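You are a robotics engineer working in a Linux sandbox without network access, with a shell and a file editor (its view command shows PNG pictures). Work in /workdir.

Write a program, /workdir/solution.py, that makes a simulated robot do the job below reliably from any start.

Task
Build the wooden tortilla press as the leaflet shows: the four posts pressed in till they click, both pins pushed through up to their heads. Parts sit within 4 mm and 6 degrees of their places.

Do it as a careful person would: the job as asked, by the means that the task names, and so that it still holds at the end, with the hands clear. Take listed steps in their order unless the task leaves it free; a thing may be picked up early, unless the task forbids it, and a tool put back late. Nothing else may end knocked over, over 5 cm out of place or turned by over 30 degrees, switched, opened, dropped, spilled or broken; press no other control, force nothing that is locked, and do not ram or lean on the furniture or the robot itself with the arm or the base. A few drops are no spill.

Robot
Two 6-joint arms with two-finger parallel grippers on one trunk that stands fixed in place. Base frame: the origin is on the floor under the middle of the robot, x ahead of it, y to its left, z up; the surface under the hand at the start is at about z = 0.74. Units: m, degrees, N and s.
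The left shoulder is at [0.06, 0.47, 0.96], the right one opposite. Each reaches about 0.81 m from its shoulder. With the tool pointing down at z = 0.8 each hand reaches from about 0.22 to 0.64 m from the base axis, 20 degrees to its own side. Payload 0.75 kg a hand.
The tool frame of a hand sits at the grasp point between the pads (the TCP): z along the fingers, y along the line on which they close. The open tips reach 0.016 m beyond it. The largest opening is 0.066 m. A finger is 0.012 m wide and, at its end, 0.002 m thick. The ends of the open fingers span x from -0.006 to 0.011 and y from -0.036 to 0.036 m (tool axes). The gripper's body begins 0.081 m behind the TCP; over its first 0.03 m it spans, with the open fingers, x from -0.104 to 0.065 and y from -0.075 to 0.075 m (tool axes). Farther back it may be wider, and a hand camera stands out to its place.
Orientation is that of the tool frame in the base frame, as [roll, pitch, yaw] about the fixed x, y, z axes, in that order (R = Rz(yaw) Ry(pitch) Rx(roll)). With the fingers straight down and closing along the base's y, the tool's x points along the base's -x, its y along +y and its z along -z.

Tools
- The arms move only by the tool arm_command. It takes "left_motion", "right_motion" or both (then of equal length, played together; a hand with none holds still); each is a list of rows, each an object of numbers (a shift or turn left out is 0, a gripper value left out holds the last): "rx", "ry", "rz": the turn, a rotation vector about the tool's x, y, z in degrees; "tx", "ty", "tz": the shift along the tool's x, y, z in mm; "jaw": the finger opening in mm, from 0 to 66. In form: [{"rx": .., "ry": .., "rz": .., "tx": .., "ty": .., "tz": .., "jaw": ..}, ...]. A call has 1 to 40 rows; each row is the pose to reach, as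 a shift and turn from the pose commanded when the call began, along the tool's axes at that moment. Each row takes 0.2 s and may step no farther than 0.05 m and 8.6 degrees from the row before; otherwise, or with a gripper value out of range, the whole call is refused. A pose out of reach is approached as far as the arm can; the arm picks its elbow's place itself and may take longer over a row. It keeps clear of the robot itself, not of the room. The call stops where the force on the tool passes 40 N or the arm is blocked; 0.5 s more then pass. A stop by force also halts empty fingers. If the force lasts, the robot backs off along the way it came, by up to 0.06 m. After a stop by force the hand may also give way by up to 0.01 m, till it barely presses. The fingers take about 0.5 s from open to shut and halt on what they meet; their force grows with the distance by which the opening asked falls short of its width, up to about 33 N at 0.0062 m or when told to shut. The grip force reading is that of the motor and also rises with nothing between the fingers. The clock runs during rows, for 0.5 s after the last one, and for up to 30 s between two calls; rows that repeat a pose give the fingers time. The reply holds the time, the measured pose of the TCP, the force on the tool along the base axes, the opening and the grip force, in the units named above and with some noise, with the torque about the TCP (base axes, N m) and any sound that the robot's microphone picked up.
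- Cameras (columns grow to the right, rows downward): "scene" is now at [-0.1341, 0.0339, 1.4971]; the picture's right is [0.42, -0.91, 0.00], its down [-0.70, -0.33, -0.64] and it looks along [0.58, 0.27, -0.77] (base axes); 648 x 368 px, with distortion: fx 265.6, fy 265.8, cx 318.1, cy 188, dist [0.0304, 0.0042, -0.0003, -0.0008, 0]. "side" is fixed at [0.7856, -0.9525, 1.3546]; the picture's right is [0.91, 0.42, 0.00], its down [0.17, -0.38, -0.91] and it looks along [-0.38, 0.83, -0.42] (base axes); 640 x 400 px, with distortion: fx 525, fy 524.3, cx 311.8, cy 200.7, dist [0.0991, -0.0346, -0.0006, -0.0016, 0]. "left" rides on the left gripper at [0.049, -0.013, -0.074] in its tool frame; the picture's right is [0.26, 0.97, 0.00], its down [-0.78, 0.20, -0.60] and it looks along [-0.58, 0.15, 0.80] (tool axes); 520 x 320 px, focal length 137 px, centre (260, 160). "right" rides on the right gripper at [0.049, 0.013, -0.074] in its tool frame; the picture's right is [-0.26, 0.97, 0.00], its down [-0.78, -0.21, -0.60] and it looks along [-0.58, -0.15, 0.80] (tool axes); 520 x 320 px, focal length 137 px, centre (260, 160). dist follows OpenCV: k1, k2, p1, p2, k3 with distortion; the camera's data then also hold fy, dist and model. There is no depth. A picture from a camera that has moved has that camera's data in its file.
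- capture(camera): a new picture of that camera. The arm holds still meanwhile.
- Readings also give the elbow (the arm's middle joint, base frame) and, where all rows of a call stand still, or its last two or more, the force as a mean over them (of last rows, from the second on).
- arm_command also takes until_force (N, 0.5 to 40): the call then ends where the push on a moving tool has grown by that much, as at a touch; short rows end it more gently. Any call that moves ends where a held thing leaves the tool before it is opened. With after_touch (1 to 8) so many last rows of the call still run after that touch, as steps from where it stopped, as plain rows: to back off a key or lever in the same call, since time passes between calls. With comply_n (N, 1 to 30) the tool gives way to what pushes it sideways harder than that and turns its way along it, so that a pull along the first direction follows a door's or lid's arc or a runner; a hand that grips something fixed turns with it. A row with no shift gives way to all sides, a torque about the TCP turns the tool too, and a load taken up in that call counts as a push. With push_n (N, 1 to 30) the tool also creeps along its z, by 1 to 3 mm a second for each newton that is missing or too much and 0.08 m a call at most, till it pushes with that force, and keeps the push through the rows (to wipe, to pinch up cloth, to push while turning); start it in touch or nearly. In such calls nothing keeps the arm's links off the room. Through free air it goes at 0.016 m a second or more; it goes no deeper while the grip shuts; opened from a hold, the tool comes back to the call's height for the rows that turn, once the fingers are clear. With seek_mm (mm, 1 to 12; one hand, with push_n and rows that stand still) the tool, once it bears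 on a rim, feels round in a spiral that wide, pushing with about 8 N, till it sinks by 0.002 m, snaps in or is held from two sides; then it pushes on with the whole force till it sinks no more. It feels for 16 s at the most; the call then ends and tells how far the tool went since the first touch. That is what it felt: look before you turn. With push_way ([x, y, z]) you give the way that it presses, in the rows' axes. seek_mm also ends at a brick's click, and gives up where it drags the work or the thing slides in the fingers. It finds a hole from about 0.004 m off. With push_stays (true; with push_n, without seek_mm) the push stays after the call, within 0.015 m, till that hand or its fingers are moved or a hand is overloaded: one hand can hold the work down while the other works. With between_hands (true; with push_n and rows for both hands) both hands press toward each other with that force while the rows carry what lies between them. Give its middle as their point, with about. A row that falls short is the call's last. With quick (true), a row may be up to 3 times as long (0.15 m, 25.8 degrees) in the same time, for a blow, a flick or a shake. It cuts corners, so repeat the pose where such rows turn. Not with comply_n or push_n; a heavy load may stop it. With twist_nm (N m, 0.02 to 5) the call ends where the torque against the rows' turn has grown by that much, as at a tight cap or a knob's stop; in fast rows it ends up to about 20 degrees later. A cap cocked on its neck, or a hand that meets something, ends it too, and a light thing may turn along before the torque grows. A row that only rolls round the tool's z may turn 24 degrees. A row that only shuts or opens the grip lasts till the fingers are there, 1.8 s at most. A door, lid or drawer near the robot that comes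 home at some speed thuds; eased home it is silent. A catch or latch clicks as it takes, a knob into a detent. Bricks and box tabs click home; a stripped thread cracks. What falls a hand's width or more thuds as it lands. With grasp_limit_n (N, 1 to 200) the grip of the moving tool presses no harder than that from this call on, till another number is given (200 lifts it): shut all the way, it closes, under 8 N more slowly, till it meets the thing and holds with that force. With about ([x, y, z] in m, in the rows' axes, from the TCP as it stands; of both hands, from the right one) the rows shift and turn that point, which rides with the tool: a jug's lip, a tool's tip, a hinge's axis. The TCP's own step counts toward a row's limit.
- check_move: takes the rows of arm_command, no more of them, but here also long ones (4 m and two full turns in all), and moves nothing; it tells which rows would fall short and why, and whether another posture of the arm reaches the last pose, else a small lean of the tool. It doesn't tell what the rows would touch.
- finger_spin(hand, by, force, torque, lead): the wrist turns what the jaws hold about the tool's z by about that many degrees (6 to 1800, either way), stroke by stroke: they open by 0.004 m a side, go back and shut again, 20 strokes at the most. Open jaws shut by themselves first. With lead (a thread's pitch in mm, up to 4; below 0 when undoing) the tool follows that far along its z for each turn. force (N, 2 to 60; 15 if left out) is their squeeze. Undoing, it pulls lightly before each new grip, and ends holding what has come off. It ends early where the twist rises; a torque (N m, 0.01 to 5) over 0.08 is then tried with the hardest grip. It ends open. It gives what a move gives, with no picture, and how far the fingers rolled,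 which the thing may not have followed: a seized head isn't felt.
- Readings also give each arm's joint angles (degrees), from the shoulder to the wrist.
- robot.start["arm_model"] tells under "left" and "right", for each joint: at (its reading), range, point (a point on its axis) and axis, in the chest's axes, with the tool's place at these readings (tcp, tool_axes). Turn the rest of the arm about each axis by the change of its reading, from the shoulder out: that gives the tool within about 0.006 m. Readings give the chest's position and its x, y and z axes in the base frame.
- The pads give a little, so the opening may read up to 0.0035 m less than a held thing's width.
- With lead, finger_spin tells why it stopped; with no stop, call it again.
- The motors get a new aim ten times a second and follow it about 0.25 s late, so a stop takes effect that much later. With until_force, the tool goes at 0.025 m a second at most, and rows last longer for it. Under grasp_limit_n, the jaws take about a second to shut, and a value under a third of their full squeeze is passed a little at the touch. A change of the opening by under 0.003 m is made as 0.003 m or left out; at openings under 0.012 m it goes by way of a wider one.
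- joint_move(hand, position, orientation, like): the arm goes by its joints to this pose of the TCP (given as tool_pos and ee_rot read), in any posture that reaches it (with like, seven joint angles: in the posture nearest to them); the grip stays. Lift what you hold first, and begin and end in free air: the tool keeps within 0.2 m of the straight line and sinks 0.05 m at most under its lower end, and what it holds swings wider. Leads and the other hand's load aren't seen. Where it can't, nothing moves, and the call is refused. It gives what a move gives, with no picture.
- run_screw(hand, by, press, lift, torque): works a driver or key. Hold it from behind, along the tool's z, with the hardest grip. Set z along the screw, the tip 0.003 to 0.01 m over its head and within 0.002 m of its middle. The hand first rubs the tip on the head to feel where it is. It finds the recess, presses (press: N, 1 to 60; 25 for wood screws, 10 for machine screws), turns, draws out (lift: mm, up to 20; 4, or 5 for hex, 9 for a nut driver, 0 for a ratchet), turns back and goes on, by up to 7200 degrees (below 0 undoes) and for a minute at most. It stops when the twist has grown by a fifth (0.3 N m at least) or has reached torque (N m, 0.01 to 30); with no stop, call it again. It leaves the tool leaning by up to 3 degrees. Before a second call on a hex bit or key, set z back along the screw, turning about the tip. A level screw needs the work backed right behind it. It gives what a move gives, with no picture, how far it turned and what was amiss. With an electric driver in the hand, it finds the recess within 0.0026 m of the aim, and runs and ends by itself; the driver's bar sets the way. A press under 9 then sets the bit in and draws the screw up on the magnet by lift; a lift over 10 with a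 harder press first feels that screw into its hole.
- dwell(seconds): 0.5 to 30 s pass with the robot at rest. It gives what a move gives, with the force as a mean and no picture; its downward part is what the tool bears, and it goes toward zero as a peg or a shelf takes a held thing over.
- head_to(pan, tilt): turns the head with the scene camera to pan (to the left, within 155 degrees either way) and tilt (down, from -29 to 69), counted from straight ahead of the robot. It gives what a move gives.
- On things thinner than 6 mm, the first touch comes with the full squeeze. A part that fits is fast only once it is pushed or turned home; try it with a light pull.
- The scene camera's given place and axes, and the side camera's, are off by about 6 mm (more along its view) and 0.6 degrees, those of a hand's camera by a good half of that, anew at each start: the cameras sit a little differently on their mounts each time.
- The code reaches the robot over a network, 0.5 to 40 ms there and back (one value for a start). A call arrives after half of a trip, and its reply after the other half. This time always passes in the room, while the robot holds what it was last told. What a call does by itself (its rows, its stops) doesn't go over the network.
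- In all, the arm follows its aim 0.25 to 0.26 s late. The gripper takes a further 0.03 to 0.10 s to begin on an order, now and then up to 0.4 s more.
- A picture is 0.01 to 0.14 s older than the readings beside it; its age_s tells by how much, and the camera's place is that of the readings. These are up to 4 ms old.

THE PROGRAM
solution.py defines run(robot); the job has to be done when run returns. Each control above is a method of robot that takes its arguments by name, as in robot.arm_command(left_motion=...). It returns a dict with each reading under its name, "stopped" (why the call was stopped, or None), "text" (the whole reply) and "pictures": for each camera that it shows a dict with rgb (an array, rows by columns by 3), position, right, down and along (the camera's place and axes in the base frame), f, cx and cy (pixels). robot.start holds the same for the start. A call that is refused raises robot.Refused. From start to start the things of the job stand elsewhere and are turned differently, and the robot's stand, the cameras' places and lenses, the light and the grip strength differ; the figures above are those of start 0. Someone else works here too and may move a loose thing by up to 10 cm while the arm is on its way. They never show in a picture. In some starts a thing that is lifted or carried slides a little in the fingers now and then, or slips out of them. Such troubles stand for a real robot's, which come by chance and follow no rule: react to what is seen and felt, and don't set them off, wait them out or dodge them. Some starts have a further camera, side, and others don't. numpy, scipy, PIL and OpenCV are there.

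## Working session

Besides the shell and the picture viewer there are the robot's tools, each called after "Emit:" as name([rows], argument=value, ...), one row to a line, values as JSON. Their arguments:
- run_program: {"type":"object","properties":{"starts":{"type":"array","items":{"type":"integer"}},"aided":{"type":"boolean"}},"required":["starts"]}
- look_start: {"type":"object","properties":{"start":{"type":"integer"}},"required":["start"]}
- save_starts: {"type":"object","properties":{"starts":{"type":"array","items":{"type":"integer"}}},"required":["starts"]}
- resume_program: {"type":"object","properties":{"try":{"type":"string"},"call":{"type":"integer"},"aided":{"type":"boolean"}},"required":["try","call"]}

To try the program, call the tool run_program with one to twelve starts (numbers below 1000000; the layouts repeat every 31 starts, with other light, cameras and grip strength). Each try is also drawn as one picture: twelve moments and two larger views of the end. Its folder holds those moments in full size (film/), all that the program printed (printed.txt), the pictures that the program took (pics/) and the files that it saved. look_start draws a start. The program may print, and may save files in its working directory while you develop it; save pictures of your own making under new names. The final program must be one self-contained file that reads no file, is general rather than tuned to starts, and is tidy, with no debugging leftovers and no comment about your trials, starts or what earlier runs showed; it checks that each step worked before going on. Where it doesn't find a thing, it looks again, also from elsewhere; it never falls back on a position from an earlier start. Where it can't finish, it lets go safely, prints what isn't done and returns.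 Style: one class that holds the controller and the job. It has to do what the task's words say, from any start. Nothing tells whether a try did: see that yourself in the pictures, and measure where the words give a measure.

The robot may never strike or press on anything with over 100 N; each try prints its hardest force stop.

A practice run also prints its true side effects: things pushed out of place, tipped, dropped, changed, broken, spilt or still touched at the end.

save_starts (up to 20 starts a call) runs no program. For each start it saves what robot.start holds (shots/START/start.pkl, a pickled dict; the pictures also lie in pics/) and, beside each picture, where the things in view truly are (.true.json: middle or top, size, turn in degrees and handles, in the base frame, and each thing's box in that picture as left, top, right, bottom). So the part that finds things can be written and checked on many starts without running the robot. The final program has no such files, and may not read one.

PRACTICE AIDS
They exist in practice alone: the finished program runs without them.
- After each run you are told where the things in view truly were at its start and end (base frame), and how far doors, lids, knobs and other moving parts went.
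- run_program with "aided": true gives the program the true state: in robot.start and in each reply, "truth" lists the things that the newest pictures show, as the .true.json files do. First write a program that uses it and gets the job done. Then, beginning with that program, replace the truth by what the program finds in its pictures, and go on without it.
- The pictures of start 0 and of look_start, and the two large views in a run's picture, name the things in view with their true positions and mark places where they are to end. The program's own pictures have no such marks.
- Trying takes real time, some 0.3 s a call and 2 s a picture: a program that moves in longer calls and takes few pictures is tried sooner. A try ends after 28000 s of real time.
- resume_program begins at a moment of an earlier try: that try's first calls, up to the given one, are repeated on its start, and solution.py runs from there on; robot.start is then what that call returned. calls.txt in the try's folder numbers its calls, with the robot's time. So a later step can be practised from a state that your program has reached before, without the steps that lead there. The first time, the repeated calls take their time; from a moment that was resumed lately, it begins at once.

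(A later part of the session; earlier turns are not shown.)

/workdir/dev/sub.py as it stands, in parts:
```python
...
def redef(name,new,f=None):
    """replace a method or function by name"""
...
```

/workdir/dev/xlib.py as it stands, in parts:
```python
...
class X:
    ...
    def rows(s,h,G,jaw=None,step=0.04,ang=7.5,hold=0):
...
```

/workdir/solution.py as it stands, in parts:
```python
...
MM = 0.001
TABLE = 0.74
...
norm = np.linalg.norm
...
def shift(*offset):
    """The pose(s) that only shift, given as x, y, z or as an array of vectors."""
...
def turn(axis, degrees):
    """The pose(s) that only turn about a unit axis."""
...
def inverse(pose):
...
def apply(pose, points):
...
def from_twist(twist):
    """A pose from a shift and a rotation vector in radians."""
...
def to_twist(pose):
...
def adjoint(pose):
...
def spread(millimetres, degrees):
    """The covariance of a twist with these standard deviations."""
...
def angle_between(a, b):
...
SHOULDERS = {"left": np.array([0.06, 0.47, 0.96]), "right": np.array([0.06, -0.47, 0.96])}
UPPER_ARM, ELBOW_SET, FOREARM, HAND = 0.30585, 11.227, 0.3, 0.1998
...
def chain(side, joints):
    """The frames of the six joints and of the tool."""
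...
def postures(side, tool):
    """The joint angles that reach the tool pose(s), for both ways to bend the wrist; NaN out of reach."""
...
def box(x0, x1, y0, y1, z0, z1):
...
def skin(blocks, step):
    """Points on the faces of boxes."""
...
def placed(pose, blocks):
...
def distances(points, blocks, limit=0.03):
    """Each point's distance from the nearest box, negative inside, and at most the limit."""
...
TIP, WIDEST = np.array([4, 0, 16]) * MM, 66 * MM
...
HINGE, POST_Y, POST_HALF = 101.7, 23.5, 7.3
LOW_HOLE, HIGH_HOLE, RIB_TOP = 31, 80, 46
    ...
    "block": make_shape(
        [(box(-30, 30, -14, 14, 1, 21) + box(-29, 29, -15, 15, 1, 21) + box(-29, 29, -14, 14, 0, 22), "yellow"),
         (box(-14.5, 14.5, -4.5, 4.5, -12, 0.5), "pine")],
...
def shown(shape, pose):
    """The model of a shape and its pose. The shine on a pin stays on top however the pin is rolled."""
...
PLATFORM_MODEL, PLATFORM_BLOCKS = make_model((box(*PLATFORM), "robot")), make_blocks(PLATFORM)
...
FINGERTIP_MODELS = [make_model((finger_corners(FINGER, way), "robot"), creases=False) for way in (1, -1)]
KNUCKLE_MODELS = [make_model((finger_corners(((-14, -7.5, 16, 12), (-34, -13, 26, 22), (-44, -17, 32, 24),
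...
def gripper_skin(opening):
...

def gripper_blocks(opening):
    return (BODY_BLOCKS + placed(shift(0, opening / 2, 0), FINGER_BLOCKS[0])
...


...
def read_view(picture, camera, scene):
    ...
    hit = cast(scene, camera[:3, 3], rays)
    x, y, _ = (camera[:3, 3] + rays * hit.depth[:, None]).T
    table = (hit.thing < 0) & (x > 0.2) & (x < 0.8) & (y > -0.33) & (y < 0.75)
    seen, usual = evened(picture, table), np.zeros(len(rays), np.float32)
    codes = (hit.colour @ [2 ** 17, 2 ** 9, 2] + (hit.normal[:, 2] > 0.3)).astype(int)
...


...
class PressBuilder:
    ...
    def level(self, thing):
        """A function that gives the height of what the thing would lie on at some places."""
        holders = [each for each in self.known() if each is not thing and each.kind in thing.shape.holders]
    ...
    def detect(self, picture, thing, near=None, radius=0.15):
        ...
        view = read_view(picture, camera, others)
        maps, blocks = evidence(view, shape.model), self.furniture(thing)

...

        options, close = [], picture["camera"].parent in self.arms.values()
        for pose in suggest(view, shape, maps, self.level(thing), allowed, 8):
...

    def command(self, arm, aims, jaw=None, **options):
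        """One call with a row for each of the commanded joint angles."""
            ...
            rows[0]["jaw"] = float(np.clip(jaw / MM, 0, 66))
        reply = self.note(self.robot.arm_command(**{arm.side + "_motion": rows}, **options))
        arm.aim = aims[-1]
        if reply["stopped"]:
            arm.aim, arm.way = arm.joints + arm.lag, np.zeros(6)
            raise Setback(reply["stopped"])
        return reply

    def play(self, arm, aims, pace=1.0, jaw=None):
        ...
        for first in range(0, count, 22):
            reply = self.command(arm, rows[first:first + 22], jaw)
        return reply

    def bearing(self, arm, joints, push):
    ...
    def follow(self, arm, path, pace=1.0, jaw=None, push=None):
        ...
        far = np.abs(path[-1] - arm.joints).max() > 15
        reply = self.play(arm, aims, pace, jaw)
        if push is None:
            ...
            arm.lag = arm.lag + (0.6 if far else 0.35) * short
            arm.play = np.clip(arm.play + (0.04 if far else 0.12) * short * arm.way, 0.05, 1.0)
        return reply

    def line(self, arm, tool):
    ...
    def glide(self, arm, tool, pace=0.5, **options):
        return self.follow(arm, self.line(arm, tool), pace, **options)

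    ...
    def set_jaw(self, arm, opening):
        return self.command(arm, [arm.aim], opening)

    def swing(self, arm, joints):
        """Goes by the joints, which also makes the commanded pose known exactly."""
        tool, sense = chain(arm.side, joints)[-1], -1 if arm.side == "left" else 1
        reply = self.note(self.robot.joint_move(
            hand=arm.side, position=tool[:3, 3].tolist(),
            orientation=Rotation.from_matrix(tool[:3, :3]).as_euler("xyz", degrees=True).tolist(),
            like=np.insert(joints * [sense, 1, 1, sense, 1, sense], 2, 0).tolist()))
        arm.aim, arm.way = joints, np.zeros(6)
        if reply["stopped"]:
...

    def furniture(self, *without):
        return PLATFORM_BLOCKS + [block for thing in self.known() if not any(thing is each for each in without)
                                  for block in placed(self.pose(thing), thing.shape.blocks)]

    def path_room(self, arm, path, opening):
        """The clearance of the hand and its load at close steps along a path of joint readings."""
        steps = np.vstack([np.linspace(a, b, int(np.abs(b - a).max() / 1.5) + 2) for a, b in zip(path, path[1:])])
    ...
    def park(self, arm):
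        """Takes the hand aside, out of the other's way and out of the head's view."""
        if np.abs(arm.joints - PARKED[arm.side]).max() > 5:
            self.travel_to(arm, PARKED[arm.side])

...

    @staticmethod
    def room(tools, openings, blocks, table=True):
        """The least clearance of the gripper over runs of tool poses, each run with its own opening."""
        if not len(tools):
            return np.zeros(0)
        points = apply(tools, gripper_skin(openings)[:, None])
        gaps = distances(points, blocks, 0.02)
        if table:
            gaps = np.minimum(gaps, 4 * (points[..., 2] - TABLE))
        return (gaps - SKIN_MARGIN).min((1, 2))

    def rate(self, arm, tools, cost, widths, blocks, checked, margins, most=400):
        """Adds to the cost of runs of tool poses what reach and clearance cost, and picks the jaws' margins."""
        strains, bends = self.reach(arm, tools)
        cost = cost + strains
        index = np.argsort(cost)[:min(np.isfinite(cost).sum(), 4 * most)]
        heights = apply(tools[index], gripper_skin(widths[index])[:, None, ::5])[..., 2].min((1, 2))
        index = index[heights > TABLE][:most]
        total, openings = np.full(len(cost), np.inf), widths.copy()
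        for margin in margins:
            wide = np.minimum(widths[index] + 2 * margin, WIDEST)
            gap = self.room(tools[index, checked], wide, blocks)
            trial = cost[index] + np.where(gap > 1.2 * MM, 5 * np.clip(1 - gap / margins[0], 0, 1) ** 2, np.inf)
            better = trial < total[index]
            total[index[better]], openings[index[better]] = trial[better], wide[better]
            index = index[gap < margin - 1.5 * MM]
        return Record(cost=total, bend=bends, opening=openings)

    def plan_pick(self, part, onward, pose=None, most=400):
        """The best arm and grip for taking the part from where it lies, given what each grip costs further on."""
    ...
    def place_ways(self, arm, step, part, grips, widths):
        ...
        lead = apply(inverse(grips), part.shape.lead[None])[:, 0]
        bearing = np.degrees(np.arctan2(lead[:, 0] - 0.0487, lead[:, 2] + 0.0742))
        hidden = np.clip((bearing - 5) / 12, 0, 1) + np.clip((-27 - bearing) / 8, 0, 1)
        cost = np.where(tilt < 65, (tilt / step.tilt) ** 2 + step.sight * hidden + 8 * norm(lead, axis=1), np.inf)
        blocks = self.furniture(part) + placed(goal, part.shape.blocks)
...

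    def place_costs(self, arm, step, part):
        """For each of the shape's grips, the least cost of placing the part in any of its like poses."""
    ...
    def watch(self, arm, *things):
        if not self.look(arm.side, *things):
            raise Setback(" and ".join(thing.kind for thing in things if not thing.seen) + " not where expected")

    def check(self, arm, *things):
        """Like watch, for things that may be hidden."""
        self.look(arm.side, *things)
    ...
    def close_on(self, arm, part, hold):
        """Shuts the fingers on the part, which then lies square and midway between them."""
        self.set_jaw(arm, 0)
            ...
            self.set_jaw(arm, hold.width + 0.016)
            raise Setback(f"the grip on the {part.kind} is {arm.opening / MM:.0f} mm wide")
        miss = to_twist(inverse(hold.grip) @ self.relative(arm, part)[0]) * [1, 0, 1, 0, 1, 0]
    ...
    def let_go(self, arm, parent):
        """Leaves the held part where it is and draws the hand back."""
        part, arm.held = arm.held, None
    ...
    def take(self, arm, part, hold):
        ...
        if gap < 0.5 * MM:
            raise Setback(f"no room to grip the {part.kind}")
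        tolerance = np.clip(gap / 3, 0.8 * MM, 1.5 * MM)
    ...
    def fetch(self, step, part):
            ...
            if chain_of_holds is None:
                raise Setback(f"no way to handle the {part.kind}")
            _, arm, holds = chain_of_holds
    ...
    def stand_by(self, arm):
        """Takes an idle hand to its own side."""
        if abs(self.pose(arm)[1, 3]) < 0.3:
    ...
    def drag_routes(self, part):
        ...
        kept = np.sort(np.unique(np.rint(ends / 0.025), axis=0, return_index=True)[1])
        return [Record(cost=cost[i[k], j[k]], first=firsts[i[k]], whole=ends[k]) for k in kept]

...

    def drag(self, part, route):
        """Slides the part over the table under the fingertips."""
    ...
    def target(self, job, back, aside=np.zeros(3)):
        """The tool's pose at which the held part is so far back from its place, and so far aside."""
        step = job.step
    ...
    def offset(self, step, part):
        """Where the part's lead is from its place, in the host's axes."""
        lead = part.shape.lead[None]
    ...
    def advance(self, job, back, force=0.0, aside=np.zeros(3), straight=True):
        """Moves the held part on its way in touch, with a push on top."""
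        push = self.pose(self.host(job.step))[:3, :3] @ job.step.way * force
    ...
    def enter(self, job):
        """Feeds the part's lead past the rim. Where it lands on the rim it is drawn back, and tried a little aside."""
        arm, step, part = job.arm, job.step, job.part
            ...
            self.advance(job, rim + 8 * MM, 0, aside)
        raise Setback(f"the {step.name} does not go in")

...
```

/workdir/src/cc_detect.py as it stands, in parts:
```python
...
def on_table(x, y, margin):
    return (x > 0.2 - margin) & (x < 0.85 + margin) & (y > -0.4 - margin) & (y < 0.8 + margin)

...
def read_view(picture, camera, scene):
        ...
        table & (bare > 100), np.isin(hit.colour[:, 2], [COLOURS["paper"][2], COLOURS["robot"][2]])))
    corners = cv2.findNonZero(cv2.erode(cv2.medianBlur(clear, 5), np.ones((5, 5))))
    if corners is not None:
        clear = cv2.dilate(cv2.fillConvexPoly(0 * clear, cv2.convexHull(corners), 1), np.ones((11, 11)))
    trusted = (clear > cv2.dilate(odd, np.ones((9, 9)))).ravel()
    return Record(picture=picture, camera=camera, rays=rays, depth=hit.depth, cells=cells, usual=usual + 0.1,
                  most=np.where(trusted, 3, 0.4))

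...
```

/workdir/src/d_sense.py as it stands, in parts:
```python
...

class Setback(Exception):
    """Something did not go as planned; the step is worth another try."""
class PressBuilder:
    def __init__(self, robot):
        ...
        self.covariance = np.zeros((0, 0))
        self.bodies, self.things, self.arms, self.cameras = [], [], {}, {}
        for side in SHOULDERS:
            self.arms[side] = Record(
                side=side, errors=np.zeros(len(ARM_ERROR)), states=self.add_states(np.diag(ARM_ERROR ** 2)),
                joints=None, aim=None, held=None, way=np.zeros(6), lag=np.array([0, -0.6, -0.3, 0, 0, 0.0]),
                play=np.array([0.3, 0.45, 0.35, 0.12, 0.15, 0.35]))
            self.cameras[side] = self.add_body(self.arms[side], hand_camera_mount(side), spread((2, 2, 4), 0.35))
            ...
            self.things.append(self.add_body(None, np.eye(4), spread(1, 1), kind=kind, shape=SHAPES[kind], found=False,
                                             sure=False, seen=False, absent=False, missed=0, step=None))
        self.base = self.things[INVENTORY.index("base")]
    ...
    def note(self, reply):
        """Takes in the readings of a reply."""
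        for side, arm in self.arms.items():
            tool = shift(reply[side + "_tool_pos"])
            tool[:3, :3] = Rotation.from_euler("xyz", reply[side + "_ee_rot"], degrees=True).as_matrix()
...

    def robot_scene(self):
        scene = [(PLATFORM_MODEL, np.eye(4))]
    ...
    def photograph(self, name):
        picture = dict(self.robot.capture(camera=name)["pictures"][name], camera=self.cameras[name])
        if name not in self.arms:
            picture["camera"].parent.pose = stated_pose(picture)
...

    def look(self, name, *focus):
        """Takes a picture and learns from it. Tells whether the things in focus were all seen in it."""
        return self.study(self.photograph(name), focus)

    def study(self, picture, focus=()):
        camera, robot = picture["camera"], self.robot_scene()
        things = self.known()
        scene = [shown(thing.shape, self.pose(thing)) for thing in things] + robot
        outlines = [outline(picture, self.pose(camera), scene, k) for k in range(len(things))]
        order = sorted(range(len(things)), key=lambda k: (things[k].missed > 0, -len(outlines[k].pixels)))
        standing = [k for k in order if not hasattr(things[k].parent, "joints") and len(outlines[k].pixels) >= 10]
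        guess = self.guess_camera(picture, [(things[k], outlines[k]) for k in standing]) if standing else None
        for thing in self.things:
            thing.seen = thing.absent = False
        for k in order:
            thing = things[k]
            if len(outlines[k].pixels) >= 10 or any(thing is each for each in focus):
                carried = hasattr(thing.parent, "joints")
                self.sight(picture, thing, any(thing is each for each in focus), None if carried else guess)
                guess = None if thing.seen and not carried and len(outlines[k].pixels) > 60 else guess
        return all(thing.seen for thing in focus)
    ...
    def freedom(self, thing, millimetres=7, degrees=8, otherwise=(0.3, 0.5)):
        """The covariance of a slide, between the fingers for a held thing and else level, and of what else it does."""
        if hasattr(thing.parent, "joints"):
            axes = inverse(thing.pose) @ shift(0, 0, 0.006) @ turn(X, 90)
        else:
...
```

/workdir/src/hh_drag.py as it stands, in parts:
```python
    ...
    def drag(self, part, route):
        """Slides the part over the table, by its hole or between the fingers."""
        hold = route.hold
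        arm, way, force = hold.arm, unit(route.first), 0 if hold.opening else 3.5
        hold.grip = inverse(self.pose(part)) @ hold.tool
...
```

```bash
cd /workdir && cat > src/e_find.py <<'E'

    # ------------------------------------------------------------ finding

    def level(self, thing):
        """A function that gives the height of what the thing would lie on at some places."""
        holders = [each for each in self.known() if each is not thing and each.kind in thing.shape.holders]

        def height(places):
            result = np.full(len(places), TABLE)
            for holder in holders:
                own, half = placed(self.pose(holder), holder.shape.blocks)[0]
                above = (np.abs((places[:, :2] - own[:2, 3]) @ own[:2, :2]) < half[:2]).all(1)
                result[above] = np.maximum(result[above], own[2, 3] + half[2] + 0.01 * (holder.kind == "rest"))
            return result

        return height

    def judge(self, view, maps, thing, pose, leaning=(0.7, 1)):
        """Fits the thing to the picture from this pose on, and rates the outcome by its colours and its edges."""
        shape = thing.shape
        self.put(thing, None, pose, np.zeros((6, 6)))
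        doubt = self.freedom(thing, 3, 5, leaning)
        doubt[:3, :3] += np.diag((0.05 * np.ptp(shape.model.corners, axis=0) * (np.abs(pose[2, :3]) < 0.1)) ** 2)
        result = fit(view.picture, view.camera, self.scene(thing), 0,
                     doubt + self.doubt(thing, view.picture["camera"]) / 4, 6)
        pose, share = (pose @ from_twist(result.twist), result.share) if result else (pose, 0)
        sunk = distances(apply(pose, shape.skin), self.furniture(*self.family(thing))).min() < -0.012
        colour = 0 if sunk else max(exact_score(view, shape.model, maps, pose), 0)
        return Record(pose=pose, doubt=doubt, share=share, score=colour * (share + 0.05) ** 1.5)

    def detect(self, picture, thing, near=None):
        """Seeks the thing anew in a picture, near a point or anywhere. Gives how well it was met, 0 if not at all."""
        shape, before, close = thing.shape, self.pose(thing), picture["camera"].parent in self.arms.values()
        view = read_view(picture, self.pose(picture["camera"]), self.scene(None, *self.family(thing)))
        maps = evidence(view, shape.model)

        def allowed(places, margin):
            inside = on_table(places[:, 0], places[:, 1], margin) & (places[:, 1] < self.wall + margin)
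            return inside if near is None else inside & (norm(places[:, :2] - near[:2], axis=1) < 0.14 + margin)

        def best_of(poses, *more):
            options = [self.judge(view, maps, thing, pose) for pose in poses] + list(more)
            return max(options, key=lambda option: option.score, default=Record(score=0))

        best = best_of(suggest(view, shape, maps, self.level(thing), allowed, 8) + [before] * thing.found)
        if best.score:
            middle, core = shift(apply(best.pose, np.array([shape.model.middle, shape.model.solids[0].corners.mean(0)])))
            best = best_of([pivot @ turn(Z, angle) @ inverse(pivot) @ best.pose for pivot, angle in
                            ((middle, 180), (core, 0), (core, 90), (core, 180), (core, 270))], best)
            if close and shape.holders:
                leaning = self.judge(view, maps, thing, best.pose, (3, 9))
                best = leaning if leaning.score and leaning.share > best.share + 0.08 else best
        if best.score < (100 if close else 15) or best.share < (GOOD_SHARE if close else 0.35):
            self.put(thing, None, before, self.freedom(thing))
            return 0
        self.put(thing, None, best.pose, best.doubt)
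        thing.found, thing.missed = True, 0
        if close or best.share > SURE_SHARE:
            self.sight(picture, thing, False)
        return best.share

    def vagueness(self, arm, tool, thing):
        """How vague a picture from this pose of the tool would leave the place of the thing's lead."""
        camera = self.cameras[arm.side]
        edges = outline(self.lenses[arm.side], tool @ camera.pose, self.scene(thing, arm), 0)
        doubt = np.linalg.inv(edges.jacobian.T @ edges.jacobian + np.linalg.inv(self.freedom(thing)))
        lever = adjoint(shift(-thing.shape.lead))[:3]
        return np.log(np.trace(lever @ doubt @ lever.T) + (0.4 * MM) ** 2)

    def inspect(self, arm, point, distance, thing=None, roll=None, gap=0.018):
        """Brings the hand's camera to where it sees the point well, and the thing if one is given, and takes a
        picture. Gives None where the arm can't get there."""
        tilt, lean, spin = np.array(np.meshgrid((0, 20, 35, 50, 65), np.arange(0, 360, 30), np.arange(0, 360, 20),
                                                indexing="ij")).reshape(3, -1)
        tools = (shift(point) @ turn(Z, lean) @ turn(Y, tilt) @ turn(Z, spin - lean) @ turn(X, 180)
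                 @ shift(0, 0, -distance))
        cost, bends = self.reach(arm, tools[:, None])
        joints = np.nan_to_num(postures(arm.side, tools)[np.arange(len(tools)), bends])
        cost += ((tilt - 15) / 40) ** 2 + np.abs(joints - arm.joints).max(1) / 150
        if roll is not None:
            cost += ((joints[:, 5] - roll) / 40) ** 2
        if thing:
            cost += 6 * hidden(apply(inverse(tools) @ self.pose(thing), thing.shape.skin)).mean(1)
        for earlier in self.viewpoints:
            cost += 2 * (norm(tools[:, :3] - earlier[:3], axis=(1, 2)) < 0.7)
        index = cost.reshape(-1, 18).argmin(1) + 18 * np.arange(len(cost) // 18)
        options = []
        for i in index[np.argsort(cost[index])][:np.isfinite(cost[index]).sum()]:
            goal = joints[i] - arm.basis @ arm.errors
            if len(options) < (20 if thing else 1) and self.path_room(arm, [goal, goal], WIDEST)[0].min() > gap:
                options.append((cost[i] + (self.vagueness(arm, tools[i], thing) if thing else 0), i))
        if not options:
            return None
        i = min(options)[1]
        self.travel(arm, tools[i], bends[i], None if arm.held else WIDEST)
        return self.photograph(arm.side)

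    def close_up(self, point, distance, thing=None):
        """A picture of the point by the hand that is nearer to it, or else by the other."""
        for arm in sorted(self.arms.values(), key=lambda arm: norm(point - SHOULDERS[arm.side]) + 0.2 * bool(arm.held)):
            if norm(point[:2] - self.pose(self.other(arm))[:2, 3]) < 0.35:
                self.stand_by(self.other(arm))
            for farther in (0, 0.08):
                picture = self.inspect(arm, point, distance + farther, thing)
                if picture:
                    return picture
        return None

    def overview(self):
        for arm in self.arms.values():
            self.park(arm)
        return self.photograph("scene")

    def confirm(self, thing):
        """Finds the thing anew in a close picture of where it seems to be."""
        for _ in range(3):
            near = self.middle(thing)
            picture = self.close_up(near, 0.05 + thing.shape.model.radius, thing)
            if not picture:
                break
            self.study(picture)
            share = self.detect(picture, thing, near)
            if not share:
                break
            if share > SURE_SHARE - 0.05 * len(self.viewpoints) and norm(self.middle(thing) - near) < 0.04:
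                thing.sure = True
                break
            self.viewpoints.append(self.pose(picture["camera"].parent))
        self.viewpoints.clear()
        return thing.sure

    def search_pictures(self, thing):
        """Pictures in which a missing part may show: of where it is likely, from the head, then of all the table."""
        likely = [self.middle(each) for each in self.known() if each is thing or (thing.kind, each.kind) == ("pin", "rest")]
        yield from (self.close_up(np.r_[point[:2], TABLE], 0.16) for point in likely[::-1])
        yield self.overview()
        spots = np.array([(x, y, TABLE) for x in (0.27, 0.42, 0.57, 0.7) for y in np.arange(-0.36, self.wall - 0.1, 0.2)])
        start = likely[-1] if likely else np.zeros(3)
        yield from (self.close_up(spot, 0.17) for spot in spots[np.argsort(norm(spots - start, axis=1))])

    def locate(self, part):
        """Makes sure where a part is, looking ever farther afield."""
        part.sure = False
        if part.found and self.confirm(part):
            return
        for picture in filter(None, self.search_pictures(part)):
            self.study(picture)
            if self.detect(picture, part) and self.confirm(part):
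                return
        part.found = False
        raise Setback(f"the {part.kind} is nowhere to be seen")

    def take_stock(self):
        """Finds from the head all that is missing or has moved. Only large things are seen well enough from there."""
        picture = self.overview()
        self.study(picture)
        for thing in self.things:
            if thing.parent is None and (not thing.sure or thing.missed > 1) and thing.kind != "pin":
                thing.sure = self.detect(picture, thing) > SURE_SHARE and thing.kind in LARGE
        edge = read_view(picture, self.pose(picture["camera"]), self.scene(None)).table[:, 1].max(initial=0)
        self.wall = max([edge] + [self.middle(thing)[1] + 0.19 for thing in self.things if thing.sure])

    def survey(self):
        """Makes sure of every loose part that is in doubt."""
        for thing in self.things:
            if thing.kind not in FIXTURES and thing.parent is None and (not thing.sure or thing.missed > 1):
                self.locate(thing)

    def calibrate(self, arm):
        """Learns the arm's errors from how the large things look from several postures."""
        marks = sorted((thing for thing in self.things if thing.sure and thing.kind in LARGE and thing.kind != "leaflet"),
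                       key=lambda thing: norm(self.middle(thing) - SHOULDERS[arm.side]))[:3]
        for thing, roll in zip(marks * 3, (0, 60, -60)):
            picture = self.inspect(arm, self.middle(thing), 0.18, roll=roll, gap=0.035)
            if picture:
                self.study(picture)
        self.park(arm)
        arm.calibrated = True

E
cat > src/h_hands.py <<'E'
    # ------------------------------------------------------------ taking and handing over

    def grip_pose(self, part, hold, back=0.0):
        return self.pose(part) @ hold.grip @ shift(0, 0, -back)

    def watch(self, arm, *things):
        """Looks with the hand's camera; the things have to show there, or else they are in doubt."""
        self.look(arm.side, *things)
        self.doubt_about([thing for thing in things if not thing.seen])

    def check(self, arm, *things):
        """Like watch, for things that may be hidden."""
        self.look(arm.side, *things)
        self.doubt_about([thing for thing in things if thing.absent])

    @staticmethod
    def doubt_about(things):
        for thing in things:
            thing.sure = thing.done
        if things:
            raise Setback(" and ".join(thing.kind for thing in things) + " not where expected")

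    def close_on(self, arm, part, hold):
        """Shuts the fingers on the part, which then lies square and midway between them."""
        self.set_jaw(arm, 0)
        if not -5 * MM < arm.opening - hold.width < 2.5 * MM:
            part.sure = hasattr(part.parent, "joints")
            raise Setback(f"the grip on the {part.kind} is {arm.opening / MM:.0f} mm wide")
        miss = to_twist(inverse(hold.grip) @ self.relative(arm, part)[0]) * [1, 0, 1, 0, 1, 0]
        arm.held, arm.width, arm.mishaps = part, hold.width, 0
        self.put(part, arm, inverse(hold.grip @ from_twist(miss)), np.zeros((6, 6)))
        self.loosen(part, self.freedom(part, 1.5, 2.5))

    def let_go(self, arm, parent):
        """Leaves the held part where it is and draws the hand back."""
        part, arm.held = arm.held, None
        self.attach(part, parent)
        self.loosen(part, spread(1, 2))
        self.relax(arm)
        self.set_jaw(arm, arm.width + 0.01)
        self.glide(arm, self.pose(arm) @ shift(0, 0, -0.04), 0.3)

    def take(self, part, hold):
        arm = hold.arm
        self.stand_by(self.other(arm))
        part.tried.append(hold.grip)
        self.travel(arm, self.grip_pose(part, hold, 0.05), hold.bend, hold.opening)
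        self.watch(arm, part)
        self.settle(arm, self.grip_pose(part, hold, 0.025), 3 * MM)
        self.watch(arm, part)
        run = np.array([[self.grip_pose(part, hold, back) for back in (0, 0.02)]])
        gap = self.room(run, np.array([hold.opening]), self.furniture())[0]
        if gap < 0.3 * MM:
            raise Setback(f"no room to grip the {part.kind}")
        self.settle(arm, self.grip_pose(part, hold, 0.02), np.clip(gap / 3, 0.8 * MM, 1.5 * MM))
        self.glide(arm, self.grip_pose(part, hold, 0.003), 0.25)
        self.settle(arm, self.grip_pose(part, hold), 1.5 * MM, tries=2)
        self.close_on(arm, part, hold)

    def pick(self, part, hold):
        self.take(part, hold)
        self.glide(hold.arm, shift(0, 0, 0.04) @ self.pose(hold.arm), 0.3)
        self.check(hold.arm, part)

    def hand_over(self, giver, part, hold):
        taker, meeting = self.other(giver), hold.meeting
        self.stand_by(taker)
        self.travel(giver, meeting.pose @ inverse(part.pose), meeting.bends[0])
        self.check(giver, part)
        self.travel(taker, self.grip_pose(part, hold, 0.06), meeting.bends[1], hold.width + 0.016)
        self.check(taker, part)
        self.settle(taker, self.grip_pose(part, hold, 0.03), 2 * MM)
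        self.look(taker.side, part)
        self.glide(taker, self.grip_pose(part, hold, 0.003), 0.25)
        self.settle(taker, self.grip_pose(part, hold), 1.2 * MM, tries=3)
        self.close_on(taker, part, hold)
        giver.held = None
        self.set_jaw(giver, giver.width + 0.016)
        self.glide(giver, self.pose(giver) @ shift(0, 0, -0.06), 0.4)
        self.look(giver.side, part)
        self.look(taker.side, part)

    def set_down(self, arm):
        """Lays the held part on a free spot of the table, flat if the grip lets it."""
        part, shape = arm.held, arm.held.shape
        turns = np.vstack([shape.lies[:2, None] @ shape.symmetries]).reshape(-1, 4, 4) @ inverse(part.pose)
        turns = np.vstack([turns[np.argsort(turns[:, 2, 2])[:1]], turn(X, 180)[None]])
        turns[:, :3, 3] -= apply(turns @ part.pose, shape.model.middle[None])[:, 0]
        own = np.vstack([apply(part.pose, shape.model.corners), gripper_skin(arm.width + 0.01)])
        turns[:, 2, 3] += TABLE + (1.5 if part.sure else 6) * MM - apply(turns, own)[..., 2].min(1)
        x, y, yaw, way = np.array(np.meshgrid(np.arange(0.3, 0.61, 0.04), np.arange(-0.3, 0.61, 0.04),
                                              np.arange(0, 360, 45), (0, 1))).reshape(4, -1)
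        tools = shift(np.c_[x, y, 0 * x]) @ turn(Z, yaw) @ turns[way.astype(int)]
        gaps = distances(apply(tools @ part.pose, shape.skin[::3]), self.furniture(part), 0.05).min(1)
        cost = 2 * way + angle_between(tools[:, :3, 2], -Z) / 30 + 80 * (0.05 - gaps) + 4 * np.abs(y - 0.2)
        runs = np.stack([shift(0, 0, 0.05) @ tools, tools, tools @ shift(0, 0, -0.04)], 1)
        ways = self.rate(arm, runs, np.where(gaps > 0.006, cost, np.inf), np.full(len(runs), arm.width),
                         self.furniture(part), slice(0, 3), (5 * MM,))
        i = ways.cost.argmin()
        if not np.isfinite(ways.cost[i]):
            raise Setback(f"no room to lay the {part.kind} down")
        self.stand_by(self.other(arm))
        self.travel(arm, runs[i, 0], ways.bend[i])
        self.glide(arm, tools[i], 0.2)
        part.sure = False
        self.let_go(arm, None)

    def pick_up(self, step):
        """Picks the handiest part for the step, or first drags it to where it is handled better."""
        parts = [thing for thing in self.things if thing.kind == step.kind and thing.parent is None]
        onward = self.onward(step, parts[0])
        hold, part = min(((self.plan_pick(part, onward), part) for part in parts), key=lambda each: each[0].cost)
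        route = None
        for each in parts if step.kind != "plate" else ():
            route = self.plan_drag(each, onward, route.cost if route else min(hold.cost, 30) - each.drags) or route
        if route:
            self.drag(route)
        elif np.isfinite(hold.cost):
            self.pick(part, hold)
        else:
            part.sure = False
            raise Setback(f"no way to handle the {part.kind}")

    def fetch(self, step):
        """Gets a part for the step into a hand that can place it. Gives that arm."""
        for _ in range(8):
            arm = next((arm for arm in self.arms.values() if arm.held), None)
            if not arm:
                self.survey()
                self.pick_up(step)
                continue
            part = arm.held
            if part.kind != step.kind:
                self.set_down(arm)
                continue
            direct = self.present_ways(arm, step, part).cost.min()
            hold = self.plan_handover(arm, part, self.onward(step, part)) if direct > 5 else Record(cost=np.inf)
            if hold.cost + 1.5 < direct:
                self.hand_over(arm, part, hold)
            elif np.isfinite(direct):
                self.stand_by(self.other(arm))
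                return arm
            else:
                self.set_down(arm)
        raise Setback(f"the {step.name} is hard to get hold of")

    def stand_by(self, arm):
        """Takes an idle hand to its own side."""
        if self.pose(arm)[1, 3] * np.sign(SHOULDERS[arm.side][1]) < 0.4:
            self.travel_to(arm, STANDING_BY)
E
cat > src/i_fit.py <<'E'

    # ------------------------------------------------------------ fitting

    def target(self, job, back, aside=np.zeros(3)):
        """The tool's pose at which the held part is so far back from its place, and so far aside."""
        step = job.step
        return (self.pose(self.host(step)) @ shift(aside - step.way * back) @ step.place @ job.like
                @ inverse(job.part.pose))

    def offset(self, step, part):
        """Where the part's lead is from its place, in the host's axes."""
        lead = part.shape.lead[None]
        return (apply(self.relative(part, self.host(step))[0], lead) - apply(step.place, lead))[0]

    def likeness(self, step, part):
        """Which of its like poses in its place the part is nearest to, and by how many degrees it is off."""
        likes = part.shape.symmetries
        misses = inverse(step.place @ likes) @ self.relative(part, self.host(step))[0]
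        angles = np.degrees(Rotation.from_matrix(misses[:, :3, :3]).magnitude())
        return likes[angles.argmin()], angles.min()

    def remaining(self, job):
        return -self.offset(job.step, job.part) @ job.step.way

    def align(self, job, back, tolerance, aside=np.zeros(3)):
        lead = apply(job.part.pose, job.part.shape.lead[None])[0]
        self.settle(job.arm, self.target(job, back, aside), tolerance, lead)

    def advance(self, job, back, force=0.0, aside=np.zeros(3), straight=True):
        """Moves the held part on its way in touch, with a push on top."""
        push = self.pose(self.host(job.step))[:3, :3] @ job.step.way * force
        path = self.line(job.arm, self.target(job, back, aside))
        self.follow(job.arm, path if straight else path[-1:], 0.2 if straight else 0.4, push=push)

    def observe(self, job):
        for arm in job.watchers:
            self.check(arm, self.host(job.step), job.part)

    def new_job(self, arm, step, like):
        return Record(arm=arm, step=step, part=arm.held, like=like, watchers=[arm], clicks=self.clicks)

    def approach(self, arm, step):
        """Carries the part before its place. The plate hides the base, so it first stops beside it. A pin lies edge-on
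        to its own hand's camera, so the other hand comes to watch."""
        part, other = arm.held, self.other(arm)
        ways = self.present_ways(arm, step, part)
        job, bend = self.new_job(arm, step, part.shape.symmetries[ways.cost.argmin()]), ways.bend[ways.cost.argmin()]
        if step.kind == "plate":
            stops = np.array([self.target(job, step.hover, Y * side) for side in (-0.11, 0.11)])
            costs = self.reach(arm, stops[:, None])[0] + 10 * norm(stops[:, :3, 3] - self.middle(part), axis=1)
            if np.isfinite(costs.min()):
                self.travel(arm, stops[costs.argmin()], bend)
                self.observe(job)
        self.travel(arm, self.target(job, step.short + step.hover), bend)
        self.observe(job)
        if step.kind == "plate":
            self.align(job, 0.06, 2 * MM)
        if step.kind == "pin":
            picture = self.inspect(other, self.middle(part), 0.11, part, gap=0.035)
            if picture:
                job.watchers.append(other)
                self.study(picture, (self.base, part))
        return job

    def enter(self, job):
        """Feeds the part's lead past the rim. Where it lands on the rim it is drawn back, and tried a little aside."""
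        step = job.step
        rim, across = step.short + step.rim, np.cross(step.way, X)
        for u, v in ((0, 0), (0, 0), (0, 0), (0, 1), (0, -1), (1, 0), (-1, 0)):
            aside = (u * X + v * across) * step.probe
            self.align(job, rim + 8 * MM, 2.5 * MM, aside)
            self.observe(job)
            self.align(job, rim + 4 * MM, 1.1 * MM, aside)
            self.advance(job, rim - 6 * MM, 0, aside)
            if rim - 4 * MM < self.remaining(job) < rim - 1 * MM or step.kind == "pin":
                self.advance(job, rim - 9 * MM, 1, aside)
            if self.remaining(job) < rim - 3.5 * MM:
                for arm in job.watchers:
                    self.look(arm.side, self.host(step), job.part)
                if self.remaining(job) < rim - 3 * MM:
                    return
            self.advance(job, rim + 8 * MM, 0, aside)
        raise Setback(f"the {step.name} does not go in")

    def press(self, job, forces):
        """Pushes the part down, harder and harder, till a post clicks or another part is home."""
        clicks = job.step.kind.endswith("post")
        for n, force in enumerate(forces):
            if self.clicks > job.clicks or (not clicks and self.remaining(job) < 1 * MM):
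                return
            if force > 10 and self.remaining(job) > 5 * MM:
                self.look(job.arm.side, self.host(job.step), job.part)
                if self.remaining(job) > job.step.rim - 3 * MM:
                    raise Setback(f"the {job.step.name} stands on the rim")
            self.advance(job, 0, force, straight=n == 0)

    def lower(self, job):
        """Sets down a part that lies loose in its place, without any push."""
        for _ in range(3):
            self.align(job, 3 * MM, 0.9 * MM)
            self.observe(job)
            if norm(self.offset(job.step, job.part)[:2]) < 1 * MM:
                break
        self.advance(job, -1.5 * MM)

    def slide(self, job, back):
        """Pushes a pin on in short strokes, wiggling it where it catches; the base would slide away before it."""
        wiggles = [np.zeros(3), np.zeros(3), Z, -Z, X, -X, 2 * Z, -2 * Z]
        while wiggles and (before := self.remaining(job)) > back + 1 * MM:
            self.advance(job, max(before - 12 * MM, back - 1 * MM), 1.5 * (len(wiggles) < 8), wiggles[0] * 1.5 * MM)
            self.loosen(self.base, self.freedom(self.base, 2, 1, (0.01, 0.01)))
            for arm in job.watchers:
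                self.look(arm.side, self.base, job.part)
            if before - self.remaining(job) < min(3 * MM, (before - back) / 2):
                del wiggles[0]

    def regrip(self, step, part):
        """Takes a part that is in its host but not home, by a grip that can go all the way."""
        shape, like = part.shape, self.likeness(step, part)[0]
        tools, ends = self.pose(part) @ shape.grips, self.pose(self.host(step)) @ step.place @ like @ shape.grips
        runs = np.stack([tools @ shift(0, 0, -0.05), tools, ends, ends @ shift(0, 0, -0.04)], 1)
        cost = shape.weakness + (angle_between(tools[:, :3, 2], -Z) / step.tilt) ** 2 + self.reluctance(part)
        hold = self.best_hold(part, runs, {side: np.where(shape.widths > 0.01, cost, np.inf) for side in self.arms},
                              self.furniture(), slice(0, 4))
        if not np.isfinite(hold.cost):
            raise Setback(f"no hand gets at the {step.name}")
        self.take(part, hold)
        return self.new_job(hold.arm, step, like)

    def appraise(self, step, part):
        """Looks at a released part: it is done, or has to be gripped again, or counts as loose again."""
        picture = self.close_up(apply(self.pose(part), (part.shape.lead + part.shape.centre)[None] / 2)[0], 0.11, part)
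        if picture:
            self.loosen(self.base, self.freedom(self.base, 0.5, 0.3, (0.01, 0.01)))
            self.study(picture, (self.host(step), part))
        offset, askew = self.offset(step, part), self.likeness(step, part)[1]
        aside = norm(np.cross(offset, step.way))
        if not part.seen or aside > 0.015 or askew > 15:
            self.attach(part, None)
            part.step, part.sure = None, False
            raise Setback(f"the {step.name} has not stayed in its place")
        if step.kind == "pin":
            part.done = -offset @ step.way < 1.8 * MM
        elif not step.kind.endswith("post"):
            part.done = aside < step.tolerance and abs(offset @ step.way) < 2.5 * MM and askew < 3.5
        part.sure = True

    def carry_out(self, step):
        """Brings the step's part into its host, or from there home."""
        part = next((thing for thing in self.things if thing.step is step), None)
        for arm in self.arms.values():
            if part and arm.held:
                self.set_down(arm)
        if part and not part.sure:
            return self.appraise(step, part)
        job = self.job = self.regrip(step, part) if part else self.approach(self.fetch(step), step)
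        if not part:
            self.enter(job)
        if step.kind == "pin":
            self.slide(job, 0 if part else step.short)
        elif step.kind in ("plate", "lever"):
            self.lower(job)
        else:
            self.press(job, (3, 6, 12) if step.kind == "block" else (3, 9, 14, 19, 24, 29, 33))
        self.release(job)
        return None if job.part.done else self.appraise(step, job.part)

    def release(self, job):
        """Leaves the part in its host. A post that has clicked is in its very place."""
        self.job, job.part.step, job.part.sure = None, job.step, False
        self.let_go(job.arm, self.host(job.step))
        if job.step.kind.endswith("post") and self.clicks > job.clicks:
            self.put(job.part, self.base, job.step.place, spread(0.2, 0.2))
            job.part.done = job.part.sure = True
            self.look(job.arm.side, self.base, job.part)
E
cat > src/j_job.py <<'E'

    # ------------------------------------------------------------ the job

    def wake(self):
        for side, arm in self.arms.items():
            self.calibrate_mount(dict(self.robot.start["pictures"][side], camera=self.cameras[side]), arm)
            self.swing(arm, PARKED)
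        self.note(self.robot.head_to(pan=14, tilt=50))
        self.take_stock()

    def withdraw(self, arm):
        """Takes a hand out of whatever it is in: an empty one backwards, a full one upwards."""
        self.relax(arm)
        if not arm.held:
            self.set_jaw(arm, arm.opening + 0.012)
        if self.path_room(arm, [arm.joints, arm.joints], arm.opening)[0][0] < 0.03:
            try:
                self.glide(arm, shift(0, 0, 0.05) @ self.pose(arm) if arm.held else self.pose(arm) @ shift(0, 0, -0.05), 0.3)
            except Setback:
                self.follow(arm, [self.raised(arm, arm.joints, 0.05)], 0.3)
        if arm.stopped:
            self.swing(arm, arm.joints + arm.lag)

    def recover(self):
        """After a setback: frees both hands and lays down a part that sits badly in the fingers."""
        job, self.job = self.job, None
        for arm in self.arms.values():
            if arm.held and arm.stopped:
                self.set_jaw(arm, 0)
        if job and job.arm.held:
            if job.part.step or self.clicks > job.clicks or self.remaining(job) < job.step.short + job.step.rim - 5 * MM:
                self.release(job)
            else:
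                self.advance(job, job.step.short + job.step.hover)
        for arm in sorted(self.arms.values(), key=lambda arm: bool(arm.held)):
            self.withdraw(arm)
        for arm in self.arms.values():
            if arm.held:
                arm.mishaps += 1
                if arm.mishaps > 1 or not arm.held.sure:
                    self.set_down(arm)
        if any(not thing.sure or thing.missed > 2 for thing in self.things if thing.kind in FIXTURES):
            self.take_stock()
        if not self.base.sure:
            self.locate(self.base)

    def left_to_do(self):
        return [step for step in STEPS if not any(thing.step is step and thing.done for thing in self.things)]

    def attempt(self, step, troubled):
        """One go at a step. Gives the setback, if there is one."""
        try:
            if any(arm.aim is None for arm in self.arms.values()):
                self.wake()
            if troubled:
                self.recover()
            for arm in self.arms.values():
                if not arm.calibrated:
                    self.calibrate(arm)
            self.carry_out(step)
        except Setback as setback:
            return setback
        return None

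    def finish(self):
        """Leaves nothing in the hands and takes them clear."""
        for arm in self.arms.values():
            for _ in range(3):
                try:
                    self.withdraw(arm)
                    if arm.held:
                        self.set_down(arm)
                    self.park(arm)
                    break
                except Setback:
                    continue

    def build(self):
        goes, setback = dict.fromkeys((step.name for step in STEPS), 0), None
        while (steps := self.left_to_do()) and goes[steps[0].name] < PATIENCE:
            goes[steps[0].name] += 1
            setback = self.attempt(steps[0], setback)
        self.finish()
        if steps:
            print("Not done:", ", ".join(step.name for step in steps) + ".", f"Last setback: {setback}." * bool(setback))
        else:
            print("The tortilla press is built.")


def run(robot):
    PressBuilder(robot).build()
E
cat > tmp/ed.py <<'E'
from dev.sub import *
import re
sub('''[(box(-30, 30, -14, 14, 1, 21) + box(-29, 29, -15, 15, 1, 21) + box(-29, 29, -14, 14, 0, 22), "yellow"),''','''[(box(-29.75, 29.75, -14.75, 14.75, 0.25, 21.75), "yellow"),''')
sub('''def gripper_blocks(opening):''','''def hidden(points):
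    """How far points, given in the tool's frame, are beyond the view of its camera or behind the fingers."""
    bearing = np.degrees(np.arctan2(points[..., 0] - 0.0487, points[..., 2] + 0.0742))
    return np.clip((bearing - 5) / 12, 0, 1) + np.clip((-27 - bearing) / 8, 0, 1)


def gripper_blocks(opening):''')
sub('''        bearing = np.degrees(np.arctan2(lead[:, 0] - 0.0487, lead[:, 2] + 0.0742))
        hidden = np.clip((bearing - 5) / 12, 0, 1) + np.clip((-27 - bearing) / 8, 0, 1)
''','')
sub('step.sight * hidden +','step.sight * hidden(lead) +')
# steps
open('/workdir/src/bb_steps.py','w').write('''

def make_step(name, kind, place, way, hover, rim, tilt, sight, host="base", short=0, probe=1.3, tolerance=2.0):
    """A part's place on its host and the way it goes in; from how far off it starts and where its lead meets the
    rim; how well a tilted hand does for it and how much it matters to see its lead; by how much it is first left
    short of its place; how far aside it is tried, and how far aside it may end."""
    place = shift(np.array(place) * MM)
    return Record(name=name, kind=kind, host=host, place=place, entered=shift(-way * short * MM) @ place, way=way,
                  hover=hover * MM, rim=rim * MM, tilt=tilt, sight=sight, short=short * MM, probe=probe * MM,
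                  tolerance=tolerance * MM)


STEPS = (
    [make_step(f"{colour} post {n + 1}", kind, (x, y, 0), -Z, 45, 16, 25, 1.5)
     for colour, kind, x in (("green", "short post", -HINGE), ("red", "tall post", HINGE))
     for n, y in enumerate((-POST_Y, POST_Y))]
    + [make_step("top plate", "plate", (0, 0, 0), -Z, 110, 30, 40, 0, tolerance=2.5),
       make_step("pin of the plate", "pin", (-HINGE, -POST_Y - POST_HALF, LOW_HOLE), Y, 45, 26, 45, 0, short=52, probe=2),
       make_step("pressure block", "block", (0, 0, RIB_TOP), -Z, 45, 12, 35, 1, host="plate", tolerance=3),
       make_step("lever", "lever", (HINGE, 0, HIGH_HOLE), -Z, 55, 27, 40, 0),
       make_step("pin of the lever", "pin", (HINGE, -POST_Y - POST_HALF, HIGH_HOLE), Y, 45, 26, 45, 0, short=52, probe=2)])
''')
# detect helpers
sub('''    return (x > 0.2 - margin) & (x < 0.85 + margin) & (y > -0.4 - margin) & (y < 0.8 + margin)''','''    return (x > 0.17 - margin) & (x < 0.9 + margin) & (y > -0.55 - margin) & (y < 0.95 + margin)''')
sub('''    x, y, _ = (camera[:3, 3] + rays * hit.depth[:, None]).T
    table = (hit.thing < 0) & on_table(x, y, 0.03)
''','''    spots = camera[:3, 3] + rays * hit.depth[:, None]
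    table = (hit.thing < 0) & on_table(spots[:, 0], spots[:, 1], 0)
''')
sub('''    corners = cv2.findNonZero(cv2.erode(cv2.medianBlur(clear, 5), np.ones((5, 5))))
    if corners is not None:
        clear = cv2.dilate(cv2.fillConvexPoly(0 * clear, cv2.convexHull(corners), 1), np.ones((11, 11)))
    trusted = (clear > cv2.dilate(odd, np.ones((9, 9)))).ravel()
''','''    clear, hull = cv2.erode(cv2.medianBlur(clear, 5), np.ones((5, 5))), np.zeros_like(clear)
    if clear.any():
        hull = cv2.dilate(cv2.fillConvexPoly(hull, cv2.convexHull(cv2.findNonZero(clear)), 1), np.ones((11, 11)))
    trusted = (hull > cv2.dilate(odd, np.ones((9, 9)))).ravel()
''')
sub('most=np.where(trusted, 3, 0.4))','most=np.where(trusted, 3, 0.4), table=spots[clear.ravel() > 0])')
# sense
s=open('/workdir/src/d_sense.py').read()
s=re.sub(r'GOOD_SHARE = 0.45.*?\n\n\n','''GOOD_SHARE, SURE_SHARE = 0.45, 0.65
DRAG_COST = 2.5
PATIENCE = 14
PARKED, STANDING_BY = np.array([0, -28, 95, 0, 85, 0.0]), np.array([0, -12, 95, 0, 85, 0.0])
INVENTORY = ("base", "plate", "leaflet", "board", "tall post", "tall post", "short post", "short post", "block",
             "rest", "lever", "pin", "pin")
FIXTURES = ("leaflet", "board", "rest")
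LARGE = ("base", "plate") + FIXTURES


''',s,1,re.S);open('/workdir/src/d_sense.py','w').write(s)
sub('''        self.bodies, self.things, self.arms, self.cameras = [], [], {}, {}
''','''        self.bodies, self.things, self.arms, self.cameras = [], [], {}, {}
        self.lenses, self.viewpoints, self.clicks, self.job, self.wall = robot.start["pictures"], [], 0, None, 1.0
''')
sub('''                joints=None, aim=None, held=None, way=np.zeros(6), lag=np.array([0, -0.6, -0.3, 0, 0, 0.0]),
                play=np.array([0.3, 0.45, 0.35, 0.12, 0.15, 0.35]))''','''                joints=None, aim=None, way=np.zeros(6), lag=np.array([0, -0.6, -0.3, 0, 0, 0.0]),
                play=np.array([0.3, 0.45, 0.35, 0.12, 0.15, 0.35]),
                held=None, width=0.0, mishaps=0, stopped=False, calibrated=False)''')
sub('sure=False, seen=False, absent=False, missed=0, step=None))','''sure=False, seen=False, absent=False, missed=0, tried=[], drags=0,
                                             step=None, done=False))''')
sub('''        """Takes in the readings of a reply."""
''','''        """Takes in the readings of a reply."""
        self.clicks += "heard: snap" in reply["text"]
''')
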